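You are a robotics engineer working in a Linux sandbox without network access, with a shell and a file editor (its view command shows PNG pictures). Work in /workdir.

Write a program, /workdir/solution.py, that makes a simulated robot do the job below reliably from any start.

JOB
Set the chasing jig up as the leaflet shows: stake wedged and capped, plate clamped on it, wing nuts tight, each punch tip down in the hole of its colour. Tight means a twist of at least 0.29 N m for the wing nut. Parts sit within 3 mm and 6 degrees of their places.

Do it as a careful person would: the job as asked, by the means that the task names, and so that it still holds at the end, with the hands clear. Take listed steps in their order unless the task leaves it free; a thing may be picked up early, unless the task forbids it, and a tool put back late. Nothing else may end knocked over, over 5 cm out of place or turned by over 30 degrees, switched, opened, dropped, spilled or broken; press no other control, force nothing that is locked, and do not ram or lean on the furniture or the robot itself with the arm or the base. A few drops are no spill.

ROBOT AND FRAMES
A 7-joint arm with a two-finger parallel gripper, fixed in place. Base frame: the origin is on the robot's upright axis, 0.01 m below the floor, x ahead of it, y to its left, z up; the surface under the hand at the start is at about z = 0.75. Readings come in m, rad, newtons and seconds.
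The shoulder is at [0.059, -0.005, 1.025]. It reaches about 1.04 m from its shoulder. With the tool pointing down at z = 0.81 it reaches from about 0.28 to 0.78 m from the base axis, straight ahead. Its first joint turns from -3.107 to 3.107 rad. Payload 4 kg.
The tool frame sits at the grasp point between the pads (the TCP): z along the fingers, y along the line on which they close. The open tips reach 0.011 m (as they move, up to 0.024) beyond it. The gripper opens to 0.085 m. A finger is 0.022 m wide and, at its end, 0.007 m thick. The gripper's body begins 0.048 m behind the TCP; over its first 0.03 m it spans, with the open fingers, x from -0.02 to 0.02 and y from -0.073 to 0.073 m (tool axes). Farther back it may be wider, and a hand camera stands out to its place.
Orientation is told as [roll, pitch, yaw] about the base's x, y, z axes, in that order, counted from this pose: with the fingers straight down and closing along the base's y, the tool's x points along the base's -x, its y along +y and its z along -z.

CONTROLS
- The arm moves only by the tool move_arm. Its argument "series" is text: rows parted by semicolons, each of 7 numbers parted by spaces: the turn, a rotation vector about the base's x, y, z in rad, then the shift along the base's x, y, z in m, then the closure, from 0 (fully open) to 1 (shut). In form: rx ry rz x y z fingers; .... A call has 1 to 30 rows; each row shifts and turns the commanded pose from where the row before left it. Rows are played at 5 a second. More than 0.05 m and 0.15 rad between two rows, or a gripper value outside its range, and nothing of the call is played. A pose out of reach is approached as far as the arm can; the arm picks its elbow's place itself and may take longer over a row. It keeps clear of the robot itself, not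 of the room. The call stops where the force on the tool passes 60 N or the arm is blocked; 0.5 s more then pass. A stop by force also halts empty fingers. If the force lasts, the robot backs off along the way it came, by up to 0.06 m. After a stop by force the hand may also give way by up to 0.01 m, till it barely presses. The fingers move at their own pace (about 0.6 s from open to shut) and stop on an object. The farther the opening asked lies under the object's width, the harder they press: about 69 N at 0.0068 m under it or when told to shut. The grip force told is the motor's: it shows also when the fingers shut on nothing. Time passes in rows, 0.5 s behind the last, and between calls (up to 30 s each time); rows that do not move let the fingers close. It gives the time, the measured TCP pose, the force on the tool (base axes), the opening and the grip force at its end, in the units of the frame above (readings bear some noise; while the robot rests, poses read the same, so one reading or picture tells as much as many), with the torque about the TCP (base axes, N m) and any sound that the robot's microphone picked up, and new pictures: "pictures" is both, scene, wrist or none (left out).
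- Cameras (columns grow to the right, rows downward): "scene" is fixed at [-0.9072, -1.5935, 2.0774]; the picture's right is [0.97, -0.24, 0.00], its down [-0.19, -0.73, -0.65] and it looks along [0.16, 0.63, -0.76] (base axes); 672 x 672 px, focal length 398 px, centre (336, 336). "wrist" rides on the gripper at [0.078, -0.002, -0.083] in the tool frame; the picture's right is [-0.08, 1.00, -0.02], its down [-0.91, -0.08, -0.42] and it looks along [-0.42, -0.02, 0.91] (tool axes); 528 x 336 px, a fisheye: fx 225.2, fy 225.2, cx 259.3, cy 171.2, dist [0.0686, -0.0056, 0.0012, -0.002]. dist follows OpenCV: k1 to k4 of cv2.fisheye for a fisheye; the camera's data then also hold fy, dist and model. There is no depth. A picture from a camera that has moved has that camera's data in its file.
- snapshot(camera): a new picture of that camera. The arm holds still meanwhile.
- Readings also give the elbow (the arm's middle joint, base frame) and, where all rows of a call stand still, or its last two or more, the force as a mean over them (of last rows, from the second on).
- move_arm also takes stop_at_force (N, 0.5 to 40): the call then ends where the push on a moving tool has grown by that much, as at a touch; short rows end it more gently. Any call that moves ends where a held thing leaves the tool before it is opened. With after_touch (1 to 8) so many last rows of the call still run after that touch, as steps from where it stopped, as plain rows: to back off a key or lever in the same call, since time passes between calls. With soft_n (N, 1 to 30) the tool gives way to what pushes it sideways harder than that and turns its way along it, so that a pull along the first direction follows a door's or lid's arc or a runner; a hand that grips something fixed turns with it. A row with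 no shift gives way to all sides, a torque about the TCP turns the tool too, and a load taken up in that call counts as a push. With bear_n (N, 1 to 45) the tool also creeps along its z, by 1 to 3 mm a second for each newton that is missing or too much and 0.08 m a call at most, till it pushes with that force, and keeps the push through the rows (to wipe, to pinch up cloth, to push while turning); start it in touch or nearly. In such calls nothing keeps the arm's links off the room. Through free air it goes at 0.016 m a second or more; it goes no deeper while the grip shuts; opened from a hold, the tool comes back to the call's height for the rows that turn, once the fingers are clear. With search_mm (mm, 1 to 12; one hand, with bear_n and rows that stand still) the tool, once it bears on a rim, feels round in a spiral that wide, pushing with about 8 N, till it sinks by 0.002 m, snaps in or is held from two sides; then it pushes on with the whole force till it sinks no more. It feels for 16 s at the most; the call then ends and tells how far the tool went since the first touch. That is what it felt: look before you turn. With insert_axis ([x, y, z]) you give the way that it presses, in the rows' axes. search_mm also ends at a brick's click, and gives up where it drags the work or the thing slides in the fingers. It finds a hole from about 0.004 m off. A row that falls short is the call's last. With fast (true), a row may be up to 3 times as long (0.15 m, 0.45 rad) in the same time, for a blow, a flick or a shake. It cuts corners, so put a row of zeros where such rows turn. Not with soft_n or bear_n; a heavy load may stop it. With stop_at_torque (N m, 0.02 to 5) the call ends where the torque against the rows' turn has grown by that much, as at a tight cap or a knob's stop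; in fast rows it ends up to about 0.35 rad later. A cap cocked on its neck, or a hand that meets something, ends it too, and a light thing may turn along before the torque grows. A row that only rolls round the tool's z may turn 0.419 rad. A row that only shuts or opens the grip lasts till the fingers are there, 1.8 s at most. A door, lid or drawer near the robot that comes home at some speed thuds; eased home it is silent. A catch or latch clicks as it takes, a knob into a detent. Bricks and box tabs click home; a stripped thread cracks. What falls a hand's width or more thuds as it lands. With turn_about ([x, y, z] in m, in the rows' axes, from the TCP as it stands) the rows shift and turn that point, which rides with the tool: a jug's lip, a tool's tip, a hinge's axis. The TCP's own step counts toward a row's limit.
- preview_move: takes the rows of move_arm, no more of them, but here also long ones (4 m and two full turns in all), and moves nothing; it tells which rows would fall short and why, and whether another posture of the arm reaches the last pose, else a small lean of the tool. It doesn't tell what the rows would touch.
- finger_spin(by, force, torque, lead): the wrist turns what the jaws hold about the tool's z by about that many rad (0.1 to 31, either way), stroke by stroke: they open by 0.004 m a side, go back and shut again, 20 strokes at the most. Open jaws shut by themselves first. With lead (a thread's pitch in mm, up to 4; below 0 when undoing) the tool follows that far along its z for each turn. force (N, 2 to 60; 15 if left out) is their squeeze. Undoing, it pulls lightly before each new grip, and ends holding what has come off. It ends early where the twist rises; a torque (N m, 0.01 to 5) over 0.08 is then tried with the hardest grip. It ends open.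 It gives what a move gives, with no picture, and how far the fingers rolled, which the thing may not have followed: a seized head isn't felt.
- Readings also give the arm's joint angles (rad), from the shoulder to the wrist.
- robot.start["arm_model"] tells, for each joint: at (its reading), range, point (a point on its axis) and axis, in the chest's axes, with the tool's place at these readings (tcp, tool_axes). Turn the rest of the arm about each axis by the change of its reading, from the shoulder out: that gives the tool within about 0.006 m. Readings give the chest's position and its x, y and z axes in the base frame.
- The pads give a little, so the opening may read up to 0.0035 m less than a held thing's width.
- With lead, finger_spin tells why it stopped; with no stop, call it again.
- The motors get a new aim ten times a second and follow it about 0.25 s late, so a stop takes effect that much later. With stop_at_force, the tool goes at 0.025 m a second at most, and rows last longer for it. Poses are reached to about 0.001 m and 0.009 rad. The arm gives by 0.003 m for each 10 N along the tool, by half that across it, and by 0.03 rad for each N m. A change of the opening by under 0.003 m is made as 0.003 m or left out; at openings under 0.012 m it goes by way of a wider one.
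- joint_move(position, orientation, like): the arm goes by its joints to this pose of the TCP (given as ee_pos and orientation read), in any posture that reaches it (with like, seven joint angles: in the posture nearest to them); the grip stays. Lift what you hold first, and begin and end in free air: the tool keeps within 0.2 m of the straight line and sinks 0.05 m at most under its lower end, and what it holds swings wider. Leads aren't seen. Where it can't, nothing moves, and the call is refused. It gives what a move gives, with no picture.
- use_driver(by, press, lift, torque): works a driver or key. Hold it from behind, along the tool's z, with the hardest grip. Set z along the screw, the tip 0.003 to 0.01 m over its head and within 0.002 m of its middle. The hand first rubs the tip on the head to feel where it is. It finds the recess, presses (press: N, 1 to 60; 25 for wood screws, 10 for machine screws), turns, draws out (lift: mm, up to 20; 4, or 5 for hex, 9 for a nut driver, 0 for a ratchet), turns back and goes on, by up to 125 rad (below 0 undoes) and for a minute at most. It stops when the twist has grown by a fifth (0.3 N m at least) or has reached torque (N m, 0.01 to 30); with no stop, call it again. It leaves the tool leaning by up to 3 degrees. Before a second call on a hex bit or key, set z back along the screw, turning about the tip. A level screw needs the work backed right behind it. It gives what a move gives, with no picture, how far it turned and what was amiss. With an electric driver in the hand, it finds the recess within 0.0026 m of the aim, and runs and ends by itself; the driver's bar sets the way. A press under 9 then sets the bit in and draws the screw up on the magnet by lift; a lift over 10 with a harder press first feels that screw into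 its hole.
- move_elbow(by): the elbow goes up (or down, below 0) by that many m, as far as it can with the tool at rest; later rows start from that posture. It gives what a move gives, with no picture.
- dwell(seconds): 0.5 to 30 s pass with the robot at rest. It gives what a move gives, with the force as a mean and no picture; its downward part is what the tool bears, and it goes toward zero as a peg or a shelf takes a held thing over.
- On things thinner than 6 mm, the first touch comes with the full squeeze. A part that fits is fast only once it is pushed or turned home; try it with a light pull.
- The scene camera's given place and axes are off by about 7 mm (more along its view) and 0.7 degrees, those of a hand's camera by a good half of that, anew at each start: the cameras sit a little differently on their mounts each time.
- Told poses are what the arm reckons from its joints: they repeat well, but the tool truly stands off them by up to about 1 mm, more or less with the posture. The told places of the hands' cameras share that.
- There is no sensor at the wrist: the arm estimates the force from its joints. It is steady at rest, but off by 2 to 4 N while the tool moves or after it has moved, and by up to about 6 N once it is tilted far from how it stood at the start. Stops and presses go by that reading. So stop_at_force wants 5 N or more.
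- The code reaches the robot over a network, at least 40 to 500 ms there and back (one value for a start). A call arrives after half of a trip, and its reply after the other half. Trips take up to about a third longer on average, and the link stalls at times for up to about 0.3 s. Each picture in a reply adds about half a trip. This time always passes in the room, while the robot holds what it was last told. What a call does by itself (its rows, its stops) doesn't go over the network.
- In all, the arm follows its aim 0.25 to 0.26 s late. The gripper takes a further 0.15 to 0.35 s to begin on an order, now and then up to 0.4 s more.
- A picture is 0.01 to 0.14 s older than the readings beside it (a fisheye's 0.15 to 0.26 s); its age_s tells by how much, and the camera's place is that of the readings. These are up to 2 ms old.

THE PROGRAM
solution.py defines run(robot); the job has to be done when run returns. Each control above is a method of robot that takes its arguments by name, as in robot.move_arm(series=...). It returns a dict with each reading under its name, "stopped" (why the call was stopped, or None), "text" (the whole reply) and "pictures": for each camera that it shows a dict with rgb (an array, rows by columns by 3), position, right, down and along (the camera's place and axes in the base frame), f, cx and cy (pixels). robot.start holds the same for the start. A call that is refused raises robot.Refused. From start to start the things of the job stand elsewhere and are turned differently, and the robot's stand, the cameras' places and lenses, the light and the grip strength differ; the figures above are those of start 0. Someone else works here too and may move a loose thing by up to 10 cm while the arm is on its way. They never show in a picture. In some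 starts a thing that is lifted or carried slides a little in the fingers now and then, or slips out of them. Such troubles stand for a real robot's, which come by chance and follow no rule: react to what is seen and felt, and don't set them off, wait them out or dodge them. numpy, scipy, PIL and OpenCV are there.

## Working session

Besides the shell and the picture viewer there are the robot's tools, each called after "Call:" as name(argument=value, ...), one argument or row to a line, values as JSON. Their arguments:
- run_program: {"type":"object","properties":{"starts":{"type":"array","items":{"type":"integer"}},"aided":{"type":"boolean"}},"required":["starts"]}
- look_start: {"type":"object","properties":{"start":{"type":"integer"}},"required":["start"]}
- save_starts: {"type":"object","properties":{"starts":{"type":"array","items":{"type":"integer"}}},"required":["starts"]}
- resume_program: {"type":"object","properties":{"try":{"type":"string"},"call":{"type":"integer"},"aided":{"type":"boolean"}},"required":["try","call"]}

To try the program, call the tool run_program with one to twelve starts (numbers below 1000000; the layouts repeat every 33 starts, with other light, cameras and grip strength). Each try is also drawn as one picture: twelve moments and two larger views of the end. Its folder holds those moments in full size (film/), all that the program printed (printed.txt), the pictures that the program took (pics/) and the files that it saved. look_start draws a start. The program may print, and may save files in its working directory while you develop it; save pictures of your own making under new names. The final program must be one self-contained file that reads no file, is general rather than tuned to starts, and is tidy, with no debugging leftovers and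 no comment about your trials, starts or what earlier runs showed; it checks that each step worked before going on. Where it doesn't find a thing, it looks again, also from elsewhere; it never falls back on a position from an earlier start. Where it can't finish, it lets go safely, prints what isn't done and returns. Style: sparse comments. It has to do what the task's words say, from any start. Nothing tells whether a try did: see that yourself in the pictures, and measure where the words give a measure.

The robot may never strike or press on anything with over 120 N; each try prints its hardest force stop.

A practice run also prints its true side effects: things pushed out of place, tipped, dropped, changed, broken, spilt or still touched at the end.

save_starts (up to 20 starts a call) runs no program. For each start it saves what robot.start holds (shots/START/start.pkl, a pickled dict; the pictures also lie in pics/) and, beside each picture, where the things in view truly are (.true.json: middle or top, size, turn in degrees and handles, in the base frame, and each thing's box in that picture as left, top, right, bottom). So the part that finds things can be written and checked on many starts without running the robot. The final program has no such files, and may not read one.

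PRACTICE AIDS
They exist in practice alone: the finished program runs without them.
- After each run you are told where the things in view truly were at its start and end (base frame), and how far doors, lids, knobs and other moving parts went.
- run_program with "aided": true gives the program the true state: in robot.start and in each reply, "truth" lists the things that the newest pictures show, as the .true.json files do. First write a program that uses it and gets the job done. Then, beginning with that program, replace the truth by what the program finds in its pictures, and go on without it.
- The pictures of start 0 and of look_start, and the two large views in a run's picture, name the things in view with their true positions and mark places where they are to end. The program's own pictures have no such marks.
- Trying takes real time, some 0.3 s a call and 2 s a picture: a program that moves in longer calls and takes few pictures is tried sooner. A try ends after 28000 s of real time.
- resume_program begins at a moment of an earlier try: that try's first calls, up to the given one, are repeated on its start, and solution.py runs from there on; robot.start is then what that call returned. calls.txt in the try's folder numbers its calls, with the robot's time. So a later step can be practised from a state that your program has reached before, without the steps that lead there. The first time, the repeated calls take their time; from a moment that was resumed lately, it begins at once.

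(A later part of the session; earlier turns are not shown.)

View /workdir/pics/m.png

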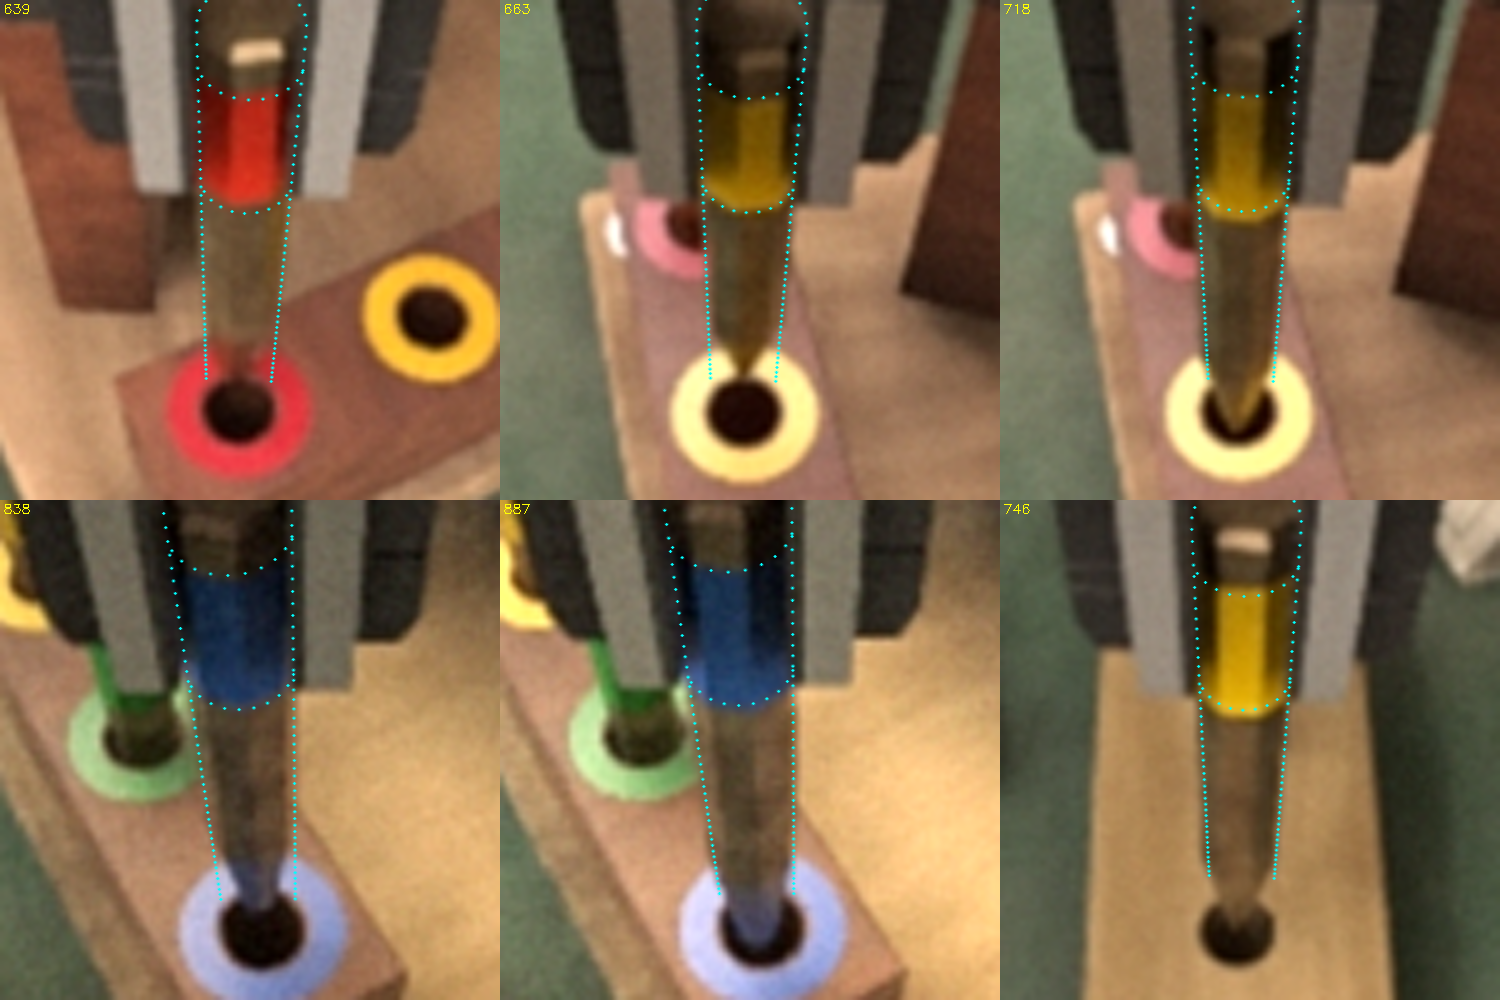

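```bash
cd /workdir && wc -l src/*.py && cat src/a_geom.py src/b_parts.py
```

```text
  195 src/a_geom.py
  147 src/b_parts.py
  216 src/c_pictures.py
  107 src/d_see.py
  186 src/e_arm.py
  147 src/f_bench.py
  162 src/g_plan.py
  187 src/h_look.py
  255 src/i_handle.py
  249 src/j_job.py
 1851 total
"""Sets up the chasing jig: stake, wedge, cap, plate, dogs, wing nuts, punches.

Everything is found with the wrist camera by fitting shape models to its pictures.
Lengths are in metres; shapes are written in millimetres at scale 1.
"""
import collections
import contextlib
import copy
import functools
import itertools

import cv2
import numpy as np
from scipy import ndimage
from scipy.spatial import ConvexHull
from scipy.spatial.transform import Rotation

MM = 0.001
DEG = np.pi / 180
EX, EY, EZ = np.eye(3)
TOOL_DOWN = np.diag([-1.0, 1.0, -1.0])


# ---------------------------------------------------------------- poses

def rot(vector):
    return cv2.Rodrigues(np.asarray(vector, float))[0]


def rotvec(matrix):
    return Rotation.from_matrix(matrix[:3, :3]).as_rotvec()


def pose(p=(0, 0, 0), R=np.eye(3)):
    T = np.eye(4)
    T[:3, :3], T[:3, 3] = R, p
    return T


def flat(p, yaw=0.0):
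    return pose(p, rot(EZ * yaw))


def inv(T):
    return pose(-T[:3, :3].T @ T[:3, 3], T[:3, :3].T)


def apply(T, points):
    return np.asarray(points, float) @ T[:3, :3].T + T[:3, 3]


def shifted(T, by):
    return pose(T[:3, 3] + by, T[:3, :3])


def turned(T, vector, about):
    R = rot(vector)
    return pose(about + R @ (T[:3, 3] - about), R @ T[:3, :3])


def yaw_of(T):
    return np.arctan2(T[1, 0], T[0, 0])


def upright(T):
    return T[2, 2] > 0.9


def heading(angle):
    return np.array([np.cos(angle), np.sin(angle), 0.0])


def bearing(v):
    return np.arctan2(v[1], v[0])


def wrap(angle, period=2 * np.pi):
    return (angle + period / 2) % period - period / 2


def norm(v):
    return np.linalg.norm(v, axis=-1)


def unit(v):
    return v / (norm(v)[..., None] + 1e-12)


def hand(yaw, pitch=0.0, roll=0.0):
    """Tool axes with the camera looking along yaw; pitch swings the fingers that way."""
    return rot(EZ * yaw) @ rot(EX * roll) @ rot(-EY * pitch) @ TOOL_DOWN


# ---------------------------------------------------------------- shapes

def circle(radius, x=0.0, y=0.0, n=24):
    a = (np.arange(n) + 0.5) * 2 * np.pi / n
    return np.c_[np.cos(a), np.sin(a)] * radius / np.cos(np.pi / n) + [x, y]


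def rect(x0, x1, y0, y1):
    return np.array([[x0, y0], [x1, y0], [x1, y1], [x0, y1]], float)


def lifted(outline, z):
    return np.c_[outline, np.broadcast_to(z, len(outline))]


class Shape:
    """Convex solids, and points on their edges with the faces that meet there."""

    def __init__(self, step, mm):
        self.step, self.mm, self.rows, self.corners, self.planes = step, mm, [], [], []

    def edge(self, a, b, face1, face2, smooth=False):
        n = max(1, int(round(norm(b - a) / self.step)))
        for t in (np.arange(n) + 0.5) / n:
            self.rows.append(np.r_[(a + t * (b - a)) * self.mm, unit(b - a), face1, face2, smooth])

    def solid(self, corners):
        self.corners.append(corners * self.mm)
        self.planes.append(np.unique(ConvexHull(corners * self.mm).equations.round(7), axis=0))

    def prism(self, outline, z0, z1, T=np.eye(4), smooth=False, foot=True, top=True, hollow=False):
        low, high = apply(T, lifted(outline, z0)), apply(T, lifted(outline, z1))
        up = T[:3, 2]
        sides = unit(np.cross(low - np.roll(low, 1, axis=0), up))
        for i in range(len(low)):
            if top:
                self.edge(high[i - 1], high[i], sides[i], up, smooth)
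            if foot:
                self.edge(low[i - 1], low[i], sides[i], -up, smooth)
            self.edge(low[i - 1], high[i - 1], sides[i - 1], sides[i], smooth)
        if not hollow:
            self.solid(np.vstack([low, high]))

    def mark(self, outline, z, T=np.eye(4)):
        loop = apply(T, lifted(outline, z))
        for i in range(len(loop)):
            self.edge(loop[i - 1], loop[i], T[:3, 2], T[:3, 2])

    def belt(self, outline, z):
        loop = lifted(outline, z)
        for i in range(len(loop)):
            side = unit(np.cross(loop[i] - loop[i - 1], EZ))
            self.edge(loop[i - 1], loop[i], side, side)

    def finish(self):
        rows = np.array(self.rows)
        self.points, self.tangents, self.face1, self.face2 = np.split(rows[:, :12], 4, axis=1)
        self.smooth = rows[:, 12] > 0

    def contains(self, points):
        return np.any([(points @ planes[:, :3].T + planes[:, 3] < 0).all(axis=1) for planes in self.planes], axis=0)

    def hides(self, points, eye):
        hidden = np.zeros(len(points), bool)
        for planes in self.planes:
            depth = points @ planes[:, :3].T + planes[:, 3] + 0.2 * MM
            rate = (eye - points) @ planes[:, :3].T
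            t = -depth / np.where(np.abs(rate) < 1e-12, 1e-12, rate)
            enter = np.where(rate < 0, t, 0).max(axis=1)
            leave = np.where(rate >= 0, t, 1).min(axis=1)
            hidden |= enter < leave
        return hidden

    def visible(self, eye):
        to_eye = unit(eye - self.points)
        a, b = (to_eye * self.face1).sum(1), (to_eye * self.face2).sum(1)
        outline = a * b < 0
        index = np.flatnonzero(outline | (~self.smooth & (np.minimum(a, b) > 0.12)))
        index = index[~self.hides(self.points[index], eye)]
        return index, outline[index]


def finger_outlines(gap):
    """Outlines (y, z in mm, tool frame) and half widths of the links of one finger."""
    a = np.arctan2(37, 44) - np.arcsin((gap / MM / 2 - 5.7) / 57.5)
    c, s = np.cos(a), np.sin(a)
    y, tip = gap / MM / 2, 44 * c + 37 * s - 33
    ky, kz = 30.6 + 31.5 * c + 3.7 * s, -83.5 + 31.5 * s - 3.7 * c
    return [
        ([(y, tip), (y + 7.5, tip), (y + 7.5, tip - 38), (y, tip - 38)], 11),
        ([(y + 7, tip - 4), (y + 14, tip - 20), (y + 14, tip - 45), (y + 7, tip - 45)], 8),
        ([(y + 1, tip - 39), (y + 14, tip - 38), (y + 30, tip - 46), (ky + 7, kz + 3),
          (ky + 5, kz - 6), (30, -90), (7, -78)], 19.5),
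    ]


def gripper_solids(gap):
    solids = [np.array(list(itertools.product((-30, 30), (-38, 38), (-63, -75)))) * MM]
    for outline, half in finger_outlines(gap):
        for side in (-1, 1):
            solids.append(np.array([(x, side * y, z) for y, z in outline for x in (-half, half)]) * MM)
    return solids


# ---------------------------------------------------------------- models

ORIGIN = (0, 0, 0)
FRONT = pose(R=np.array([[0, 0, -1], [-1, 0, 0], [0, 1, 0]]))
SIDE = pose(R=rot(EX * np.pi / 2))
POSTS = [flat(ORIGIN, k * 120 * DEG) for k in range(3)]
HOLES = [(-50.6 + 44.7 * k, -158.3) for k in range(4)]
BOARD_TOP, BLOCK_TOP, RACK_TOP, POST_TOP, STUD_TOP = 23.1, 82.4, 71.9, 131.1, 154.5
BLOCK, STUD, SLOT_FLOOR = 38.9, 95.3, 44


def draw_jig(shape):
    shape.prism(rect(-96.7, 134.8, -184.1, 130.1), 0, BOARD_TOP)
    shape.prism(rect(-BLOCK, BLOCK, -BLOCK, BLOCK), BOARD_TOP, BLOCK_TOP)
    shape.mark(rect(-9.8, 9.8, -11.8, 11.8), BLOCK_TOP)
    shape.mark(rect(-6.2, 6.2, SLOT_FLOOR, 60.4), BLOCK, FRONT)
    post = np.array([(82.2, BOARD_TOP), (118.1, BOARD_TOP), (118.1, POST_TOP), (84.6, POST_TOP), (82.2, 126)])
    for T in POSTS:
        shape.prism(post, -12.3, 12.3, T @ SIDE)
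        shape.prism(circle(3.1, STUD, n=12), POST_TOP, STUD_TOP, T, smooth=True, foot=False)
    shape.prism(rect(-69.4, 102.7, -175.5, -141.1), BOARD_TOP, RACK_TOP)
    for x, y in HOLES:
        shape.mark(circle(14.2, x, y, 16), RACK_TOP)
        shape.mark(circle(6.8, x, y, 12), RACK_TOP)
    for x, y in rect(-83, 121, -170, 116):
        shape.solid(np.vstack([lifted(circle(9, x, y, 6), z) for z in (BOARD_TOP, BOARD_TOP + 7)]))


def draw_stake(shape):
    shape.prism(circle(24, n=36), 50.4, 73.2, smooth=True)
    shape.prism(rect(-9.8, 9.8, -11.6, 11.6), 0, 50.4, top=False)
    for yaw in (0, np.pi):
        shape.mark(rect(-6.5, 6.5, 10.8, 29.2), 9.8, flat(ORIGIN, yaw) @ FRONT)


def draw_wedge(shape):
    shape.prism(np.array([(-60.5, 0), (60.5, 0), (60.5, 9.8), (-60.5, 19.2)]), -5.8, 5.8, SIDE)


def draw_cap(shape):
    shape.prism(circle(28.2, n=48), 0, 16.3, smooth=True)


def draw_plate(shape):
    shape.prism(circle(79.2, n=64), 17, 18.4, smooth=True, hollow=True)
    floor, rim = circle(51, n=12), circle(78, n=12)
    shape.solid(np.vstack([lifted(floor, z) for z in (0, 1.4)]))
    for i in range(12):
        shape.solid(np.vstack([lifted(ring[[i - 1, i]], z + dz) for ring, z in ((floor, 0), (rim, 17)) for dz in (0, 1.3)]))


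def draw_dog(shape):
    half = [(-25.7, 4.6), (-15.3, 10.5), (22.9, 10.5)]
    shape.prism(np.array([(x, -y) for x, y in half] + half[::-1]), 0, 9.8)
    shape.mark(circle(4.2, n=14), 9.8)
    shape.mark(circle(2.6, 15.3, n=10), 9.8)


def draw_nut(shape):
    shape.prism(circle(7.4), 0, 10.6, smooth=True)
    shape.mark(circle(7.4), 10.6)
    shape.mark(circle(3.3, n=14), 10.6)
    wing = np.array([(6.8, 2.8), (13, 5.5), (18.4, 10.2), (19.2, 14), (18.7, 18.3), (16, 19.8), (11.8, 19), (6.8, 10.6)])
    for yaw in (0, np.pi):
        shape.prism(wing, -1.7, 1.7, flat(ORIGIN, yaw) @ FRONT, smooth=True)


def draw_punch(shape):
    shape.prism(circle(5.9), 0, 94.2, smooth=True, foot=False)
    for z in (65.5, 88.5):
        shape.belt(circle(6.1), z)


def draw_stand(shape):
    shape.prism(rect(-89.5, 89.5, -29, 29), 0, 50.5)


def draw_keeper(shape):
    shape.prism(rect(-38.5, 38.5, -38.5, 38.5), 0, 38)


class Kind:
    """A kind of thing. A rest is a tilt and a spin that it can lie at, and the turn after which it looks the same."""

    def __init__(self, name, count, draw, step, rests):
        self.name, self.count, self.draw, self.step, self.angles = name, count, draw, step, np.array(rests) * DEG

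    def resize(self, scale):
        self.mm = scale * MM
        self.shape = Shape(self.step, self.mm)
        self.draw(self.shape)
        self.shape.finish()
        self.corners = np.vstack(self.shape.corners)
        self.hull = np.vstack([self.corners, self.shape.points[::3]])
        self.middle = (self.corners.min(axis=0) + self.corners.max(axis=0)) / 2
        self.radius = norm(self.corners - self.middle).max()
        self.rests = [(resting(self, rot(EY * tilt) @ rot(EZ * spin)), period) for tilt, spin, period in self.angles]


def resting(kind, R, spot=ORIGIN):
    """The pose of a thing with these axes that touches the level of a spot, with its middle above it."""
    return pose(spot - np.r_[(R @ kind.middle)[:2], (kind.corners @ R[2]).min()], R)


JIG = Kind("jig", 1, draw_jig, 6, [])
STAKE = Kind("stake", 1, draw_stake, 2, [(0, 0, 0), (74.3, 0, 360), (76.2, 90, 360)])
WEDGE = Kind("wedge", 1, draw_wedge, 3, [(0, 0, 360)])
CAP = Kind("cap", 1, draw_cap, 3, [(0, 0, 0)])
PLATE = Kind("plate", 1, draw_plate, 6, [(0, 0, 0)])
DOG = Kind("dog", 3, draw_dog, 2, [(0, 0, 360)])
NUT = Kind("wing nut", 3, draw_nut, 1.5, [(0, 0, 180), (90, 0, 360), (90, 17, 360), (90, -17, 360), (121, 0, 360)])
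PUNCH = Kind("punch", 4, draw_punch, 2, [(90, 0, 360)])
STAND = Kind("punch stand", 1, draw_stand, 6, [(0, 0, 180)])
KEEPER = Kind("keeper", 1, draw_keeper, 6, [(0, 0, 90)])
KINDS = [JIG, STAKE, WEDGE, CAP, PLATE, DOG, NUT, PUNCH, STAND, KEEPER]


class Thing:
    def __init__(self, kind, T):
        self.kind, self.T, self.moves, self.hole = kind, T, 0, None

    @property
    def middle(self):
        return apply(self.T, self.kind.middle)

    @property
    def floor(self):
        return apply(self.T, self.kind.corners)[:, 2].min()


def solids_of(things, level=0.0):
    """The corners of those solids of some things that reach above a level."""
    solids = [apply(thing.T, corners) for thing in things for corners in thing.kind.shape.corners]
    return [solid for solid in solids if solid[:, 2].max() > level]


def unhidden(things):
    """A test for which points an eye sees past these things."""
    def keep(points, eye):
        seen = np.ones(len(points), bool)
        for thing in things:
            back = inv(thing.T)
            seen &= ~thing.kind.shape.hides(apply(back, points), apply(back, eye))
        return seen
    return keep
```

```bash
cd /workdir && cat src/c_pictures.py src/d_see.py
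```

```text
# ---------------------------------------------------------------- pictures

def sample(image, uv):
    """Bilinear samples of an image at an array of pixel positions."""
    spots = uv.reshape(-1, 2).astype(np.float32)
    grid = np.vstack([spots, np.zeros((1024 - len(spots) % 1024, 2), np.float32)]).reshape(-1, 1024, 2)
    values = cv2.remap(image, grid, None, cv2.INTER_LINEAR)
    return values.reshape(-1, *image.shape[2:])[:len(spots)].reshape(uv.shape[:-1] + image.shape[2:])


def disc(radius):
    return cv2.getStructuringElement(cv2.MORPH_ELLIPSE, (2 * radius + 1,) * 2)


def chroma(rgb):
    """Log ratios red/green and blue/green."""
    logs = np.log(np.asarray(rgb, np.float32) + 4)
    return logs[..., ::2] - logs[..., 1:2]


def edge_field(rgb):
    """Per pixel, the direction of the edge as a doubled angle from the first axis; clear edges have length 1."""
    image = cv2.GaussianBlur(np.dstack([np.log(rgb[..., 1] + 4), 2 * chroma(rgb)]), (0, 0), 0.7)
    dx, dy = np.gradient(image, axis=(0, 1))
    tensor = np.dstack([(dy * dy - dx * dx).sum(2), (-2 * dx * dy).sum(2), (dx * dx + dy * dy).sum(2)])
    tensor = cv2.GaussianBlur(tensor, (0, 0), 0.7)
    return tensor[..., :2] / (tensor[..., 2:] + 0.003)


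class Optics:
    """What all views share: the correction (shift, turn) of the camera's told place, and the table top's chroma."""

    def __init__(self):
        self.mount, self.green = np.zeros(6), np.zeros(2)


class View:
    """A picture of the wrist camera."""

    def __init__(self, picture, tool, gap, optics):
        u, _, vt = np.linalg.svd(np.array([picture["right"], picture["down"], picture["along"]]).T)
        self.told = pose(picture["position"], u @ vt)
        self.tool, self.gap, self.optics = tool, gap, optics
        self.focal = np.array([picture["f"], picture["fy"]])
        self.centre = np.array([picture["cx"], picture["cy"]]) - 0.5
        self.lens = np.r_[np.asarray(picture["dist"])[::-1], 1.0]
        self.rgb = np.asarray(picture["rgb"], np.float32)

    def camera(self, mount=None):
        mount = self.optics.mount if mount is None else mount
        return self.told @ pose(mount[:3], rot(mount[3:6]))

    @property
    def eye(self):
        return self.camera()[:3, 3]

    def project(self, points, mount=None):
        q = apply(inv(self.camera(mount)), points)
        r = np.hypot(q[..., 0], q[..., 1]) + 1e-12
        angle = np.minimum(np.arctan2(r, q[..., 2]), 1.5)
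        return q[..., :2] * (angle * np.polyval(self.lens, angle ** 2) / r)[..., None] * self.focal + self.centre

    def rays(self, uv):
        m = (np.asarray(uv, float) - self.centre) / self.focal
        angle = radius = np.minimum(norm(m), 1.45)
        for _ in range(8):
            angle = radius / np.polyval(self.lens, angle ** 2)
        local = np.concatenate([unit(m) * np.sin(angle)[..., None], np.cos(angle)[..., None]], axis=-1)
        return local @ self.camera()[:3, :3].T

    def on_level(self, uv, z):
        rays, eye = self.rays(uv), self.eye
        return eye + rays * ((z - eye[2]) / np.minimum(rays[..., 2], -1e-3))[..., None]

    def cover(self, solids, grow=0):
        """Mask of the pixels that these convex solids cover."""
        mask = np.zeros(self.rgb.shape[:2], np.uint8)
        camera = self.camera()
        steps = np.linspace(0, 1, 8, endpoint=False)[:, None]
        for corners in solids:
            q = apply(inv(camera), corners)
            if q[:, 2].max() < 0.01:
                continue
            q[:, 2] = np.maximum(q[:, 2], 0.003)
            rim = q[cv2.convexHull((q[:, :2] / q[:, 2:]).astype(np.float32), returnPoints=False)[:, 0]]
            loop = rim[:, None] + steps * (np.roll(rim, -1, axis=0) - rim)[:, None]
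            uv = self.project(apply(camera, loop.reshape(-1, 3)))
            cv2.fillPoly(mask, [np.round(uv * 8).astype(np.int32)], 1, shift=3)
        if grow:
            mask = cv2.dilate(mask, disc(grow))
        return mask > 0

    def clear(self):
        rows, cols = np.indices(self.rgb.shape[:2])
        clear = np.hypot(cols - self.centre[0], rows - self.centre[1]) < 254
        clear[:2] = clear[-2:] = clear[:, :2] = clear[:, -2:] = False
        fingers = [apply(self.tool, s) for s in gripper_solids(self.gap)]
        return (clear & ~self.cover(fingers, 3 if self.optics.mount.any() else 16)).astype(np.float32)

    def edges(self):
        return edge_field(self.rgb)

    def table_colour(self):
        """The chroma of the greenest of the large even areas."""
        rgb = cv2.blur(self.rgb, (5, 5))
        colours = chroma(rgb[(self.clear > 0) & (rgb.max(axis=2) < 200)])[::7]
        colour = np.median(colours[colours[:, 0] < np.percentile(colours[:, 0], 12)], axis=0)
        for _ in range(5):
            colour = np.average(colours, axis=0, weights=(norm(colours - colour) < 0.07) + 1e-9)
        return colour

    def oddness(self):
        """How unlike the table top each pixel is; the top itself stays under about 1."""
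        rgb = cv2.GaussianBlur(self.rgb, (0, 0), 0.8)
        tint, light = norm(chroma(rgb) - self.optics.green), np.log(rgb[..., 1] + 4)
        plain = (tint < 0.07) * self.clear + np.float32(1e-4)
        usual = cv2.blur(light * plain, (41, 41)) / cv2.blur(plain, (41, 41))
        return np.minimum(np.hypot(tint / 0.08, (light - usual) / 0.4) + (rgb.min(axis=2) > 210), 4).astype(np.float32)

    def foreign(self, uv):
        return np.clip(sample(self.oddness, uv) - 0.75, 0, 1)

    def trace(self, shape, T, keep=None, mount=None):
        """A shape's visible edge points: their indices, which are outline, their pixels and directions."""
        eye = self.camera(mount)[:3, 3]
        index, outline = shape.visible(apply(np.linalg.inv(T), eye))
        points = apply(T, shape.points[index])
        uv = self.project(points, mount)
        along = unit(self.project(apply(T, shape.points[index] + shape.tangents[index] * 1e-4), mount) - uv)
        use = (sample(self.clear, uv) > 0.99) & (keep(points, eye) if keep else True)
        return index[use], outline[use], uv[use], along[use]

    def find_edges(self, uv, along, reach):
        """For model edge pixels: the picture's edge nearby, its normal and a weight."""
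        normal = along[:, ::-1] * [1, -1]
        offsets = np.arange(-reach - 1, reach + 1.01, 0.5)
        spots = uv[:, None] + offsets[:, None] * normal[:, None]
        profile = sum(sample(self.rgb, spots + k * along[:, None]) for k in (-1, 0, 1)) / 3
        slope = norm(ndimage.gaussian_filter1d(profile, 1.3, axis=1, order=1, mode="nearest")) * 2
        left, middle, right = slope[:, :-2], slope[:, 1:-1], slope[:, 2:]
        offsets = offsets[1:-1]
        merit = np.sqrt(middle) * ((middle >= left) & (middle > right)) * np.exp(-(offsets / reach) ** 2)
        best = np.arange(len(uv)), merit.argmax(axis=1)
        bend = np.minimum(left[best] - 2 * middle[best] + right[best], -1e-6)
        offset = offsets[best[1]] + np.clip(0.25 * (left[best] - right[best]) / bend, -0.5, 0.5)
        weight = np.clip((middle[best] - 2) / 8, 0, 1) * (merit[best] > 0)
        found = uv + offset[:, None] * normal
        return found, normal, weight * (sample(self.clear, found) > 0.99)


class Fit:
    """Robust least squares of a shape's edges against the edges in some views.

    `place(x)` gives the shape's pose for parameters x, and `spread` how far each is expected to lie
    from its first value. With `calibrate`, the last six parameters are the camera mount.
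    """

    def __init__(self, shape, views, place, first, spread, reaches, keep=None, calibrate=False):
        def errors(x):
            T, mount = place(x), x[-6:] if calibrate else None
            return np.concatenate([((view.project(apply(T, points), mount) - found) * normal).sum(1)
                                   for view, points, found, normal, _ in matches])

        first, spread = np.array(first, float), np.array(spread, float)
        self.x, self.quality = first, 0.0
        for reach in reaches:
            matches = []
            for view in views:
                index, _, uv, along = view.trace(shape, place(self.x), keep, self.x[-6:] if calibrate else None)
                if len(index) > 5:
                    matches.append((view, shape.points[index], *view.find_edges(uv, along, reach)))
            if not matches:
                break
            strength, misfit = np.concatenate([m[4] for m in matches]), errors(self.x)
            J = np.array([errors(self.x + d) - misfit for d in np.diag(spread * 1e-4)]).T * 1e4
            step = np.zeros(len(first))
            for tolerance in np.array([1.0, 0.5, 0.3, 0.25]) * reach:
                weight = strength / (1 + ((misfit + J @ step) / tolerance) ** 2) ** 2
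                H = J.T @ (J * weight[:, None]) + np.eye(len(first))
                step = -np.linalg.solve(H, J.T @ (weight * misfit) + (self.x - first) / spread)
            self.x = self.x + step * spread
            self.quality = np.mean((np.abs(misfit + J @ step) < 0.8) & (strength > 0.1))
        self.T = place(self.x)


def imprint(shape, T, view):
    """A copy of a shape whose edge points lie exactly where a view shows them."""
    index, _, uv, along = view.trace(shape, T)
    found, _, weight = view.find_edges(uv, along, 2.5)
    index, found, shape = index[weight > 0.3], found[weight > 0.3], copy.deepcopy(shape)
    distances = norm(apply(T, shape.points[index]) - view.eye)
    shape.points[index] = apply(inv(T), view.eye + view.rays(found) * distances[:, None])
    return shape


def agreement(shape, T, views, keep=None):
    """How well the views show a shape: edge support, contrast with the table top, and warmth of its colour."""
    support, weights, contrast, warmth = [], [], [], []
    for view in views:
        index, outline, uv, along = view.trace(shape, T, keep)
        angle = 2 * np.arctan2(along[:, 0], along[:, 1])
        support.extend((sample(view.edges, uv) * np.c_[np.cos(angle), np.sin(angle)]).sum(1))
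        weights.extend(np.where(outline, 1, 0.4))
        normal = along[:, ::-1] * [1, -1]
        bulge = view.project(apply(T, shape.points[index] + (shape.face1 + shape.face2)[index] * 1e-4)) - uv
        out = (2.5 * normal * np.sign((bulge * normal).sum(1))[:, None])[outline]
        contrast.extend(view.foreign(uv[outline] - out) - view.foreign(uv[outline] + 1.4 * out))
        warmth.extend(chroma(sample(view.rgb, uv[outline] - out)) - view.optics.green)
    if len(contrast) < 10:
        return 0.0, 0.0, np.zeros(2)
    return np.average(support, weights=weights), np.mean(contrast), np.median(warmth, axis=0)


# ---------------------------------------------------------------- finding things

CELL = 2 * MM


def level_grid(centre, half, cell):
    steps = np.arange(-round(half / cell), round(half / cell) + 1) * cell
    return centre + steps[:, None, None] * EX + steps[None, :, None] * EY


def peaks(score, size, floor):
    spots = np.argwhere((score == ndimage.maximum_filter(score, size)) & (score > floor))
    return spots[np.argsort(-score[tuple(spots.T)])]


def fill(image, corners, value):
    """Paints the hull of some (row, column) positions."""
    cv2.fillConvexPoly(image, cv2.convexHull(np.round(corners[:, 1::-1] * 16).astype(np.int32)), value, shift=4)


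def sized_pose(x):
    return flat(x[:3], x[3]) @ np.diag([x[4], x[4], x[4], 1])


def jig_guesses(view, table):
    """Jig poses (x, y, z, yaw, scale) that put the rack on four dark holes in a row."""
    grid = level_grid(np.r_[view.eye[:2], table + RACK_TOP * MM], 0.42, 1.5 * MM)
    uv = view.project(grid)
    light = np.log(cv2.GaussianBlur(sample(view.rgb, uv).max(axis=2), (0, 0), 1.2) + 10)
    around = [np.roll(light, step, (0, 1)) for step in np.round(circle(7, n=10)).astype(int)]
    score = (np.min(around, axis=0) - light) * (sample(view.clear, uv) > 0.99)
    holes = grid[tuple(peaks(score, 13, 0.25)[:25].T)]
    for a, b in itertools.permutations(holes, 2):
        scale = norm(b - a) / ((HOLES[3][0] - HOLES[0][0]) * MM)
        if 0.8 < scale < 1.3 and all(norm(holes - a - (b - a) * t).min() < 0.005 for t in (1 / 3, 2 / 3)):
            T = flat(a, bearing(b - a))
            yield np.r_[apply(T, -np.r_[HOLES[0], RACK_TOP] * MM * scale), yaw_of(T), scale]


def features(view, uv):
    return np.dstack([edge_field(sample(view.rgb, uv)), view.foreign(uv)])


def top_view(views, grid, solids, layers=features):
    """Layers on a level grid, blended from the views past some solids, and how well each cell was seen."""
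    total, weights = np.zeros(grid.shape, np.float32), np.zeros(grid.shape[:2], np.float32)
    for view in views:
        reach = 1.3 * (view.eye[2] - grid[0, 0, 2])
        rows = np.flatnonzero(np.abs(grid[:, 0, 0] - view.eye[0]) < reach)
        cols = np.flatnonzero(np.abs(grid[0, :, 1] - view.eye[1]) < reach)
        if min(len(rows), len(cols)) < 5:
            continue
        near = np.s_[rows[0]:rows[-1] + 1, cols[0]:cols[-1] + 1]
        uv, rays = view.project(grid[near]), view.eye - grid[near]
        weight = sample(view.clear * ~view.cover(solids, 1), uv) * (0.3 / norm(rays)) ** 4 * unit(rays)[..., 2] ** 6
        total[near] += weight[..., None] * layers(view, uv)
        weights[near] += weight
    return total / (weights[..., None] + 1e-3), weights


def template(kind, T, size):
    """What `top_view` would show of a thing near the origin."""
    index, _ = kind.shape.visible(apply(inv(T), 2 * EZ))
    spots = np.round(apply(T, kind.shape.points[index])[:, :2] / CELL).astype(int) + size
    angles = 2 * bearing(T[:3, :3] @ kind.shape.tangents[index].T)
    image = np.zeros((2 * size + 1, 2 * size + 1, 3), np.float32)
    np.add.at(image, tuple(spots.T), np.c_[np.cos(angles), np.sin(angles), 0 * angles] / len(index))
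    inside = np.zeros(image.shape[:2], np.uint8)
    for corners in kind.shape.corners:
        fill(inside, apply(T, corners) / CELL + size, 1)
    ring = cv2.dilate(inside, disc(3)) - inside
    image[..., 2] = (inside / inside.sum() - ring / ring.sum()) / 2
    return image


def guesses(kind, views, centre, half, known, allowed, count):
    """Likely poses of a thing that rests at the height of `centre`: for each way it can lie, a few spots and turns."""
    size = int(kind.radius / CELL) + 5
    grid, solids = level_grid(centre, half + size * CELL, CELL), solids_of(known, centre[2] + MM)
    for rest, period in kind.rests:
        index, _ = kind.shape.visible(apply(inv(rest), 2 * EZ))
        seen, _ = top_view(views, grid + EZ * np.median(apply(rest, kind.shape.points[index])[:, 2]), solids)
        yaws = np.linspace(0, period, int(period * min(size / 3, 10)) + 1, endpoint=False)
        patterns = [template(kind, flat(ORIGIN, yaw) @ rest, size) for yaw in yaws]
        spots = peaks(functools.reduce(np.maximum, (cv2.matchTemplate(seen, p, cv2.TM_CCORR) for p in patterns)), size, 0.28)
        for i, j in np.maximum(spots[allowed(grid[tuple(spots.T + size)])][:count] - 5, 0):
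            window = seen[i:i + 2 * size + 11, j:j + 2 * size + 11]
            scores = np.array([cv2.matchTemplate(window, p, cv2.TM_CCORR) for p in patterns])
            floor = 0.8 * scores.max()
            while scores.max() > floor:
                k, di, dj = np.unravel_index(scores.argmax(), scores.shape)
                scores[abs(wrap(yaws - yaws[k], period or 1)) < 35 * DEG] = 0
                yield flat(grid[i + di + size, j + dj + size], yaws[k]) @ rest


def settle(kind, T, views, keep, reaches=(5, 3, 2, 2)):
    """The best fitting pose near T for a thing that keeps its tilt and its height; a lying nut may roll."""
    middle, rolls = apply(T, kind.middle), kind is NUT and abs(T[2, 2]) < 0.1
    return Fit(kind.shape, views, lambda x: shifted(turned(T @ flat(ORIGIN, x[4]), EZ * x[3], middle), x[:3]),
               np.zeros(5), [0.005, 0.005, 0.0001, 0.2, 0.03 if rolls else 1e-6], reaches, keep).T


def best_views(views, point, count=3):
    clear = [view for view in views if sample(view.clear, view.project(point[None]))[0] > 0.99]
    return sorted(clear, key=lambda view: norm(view.eye - point))[:count]
```

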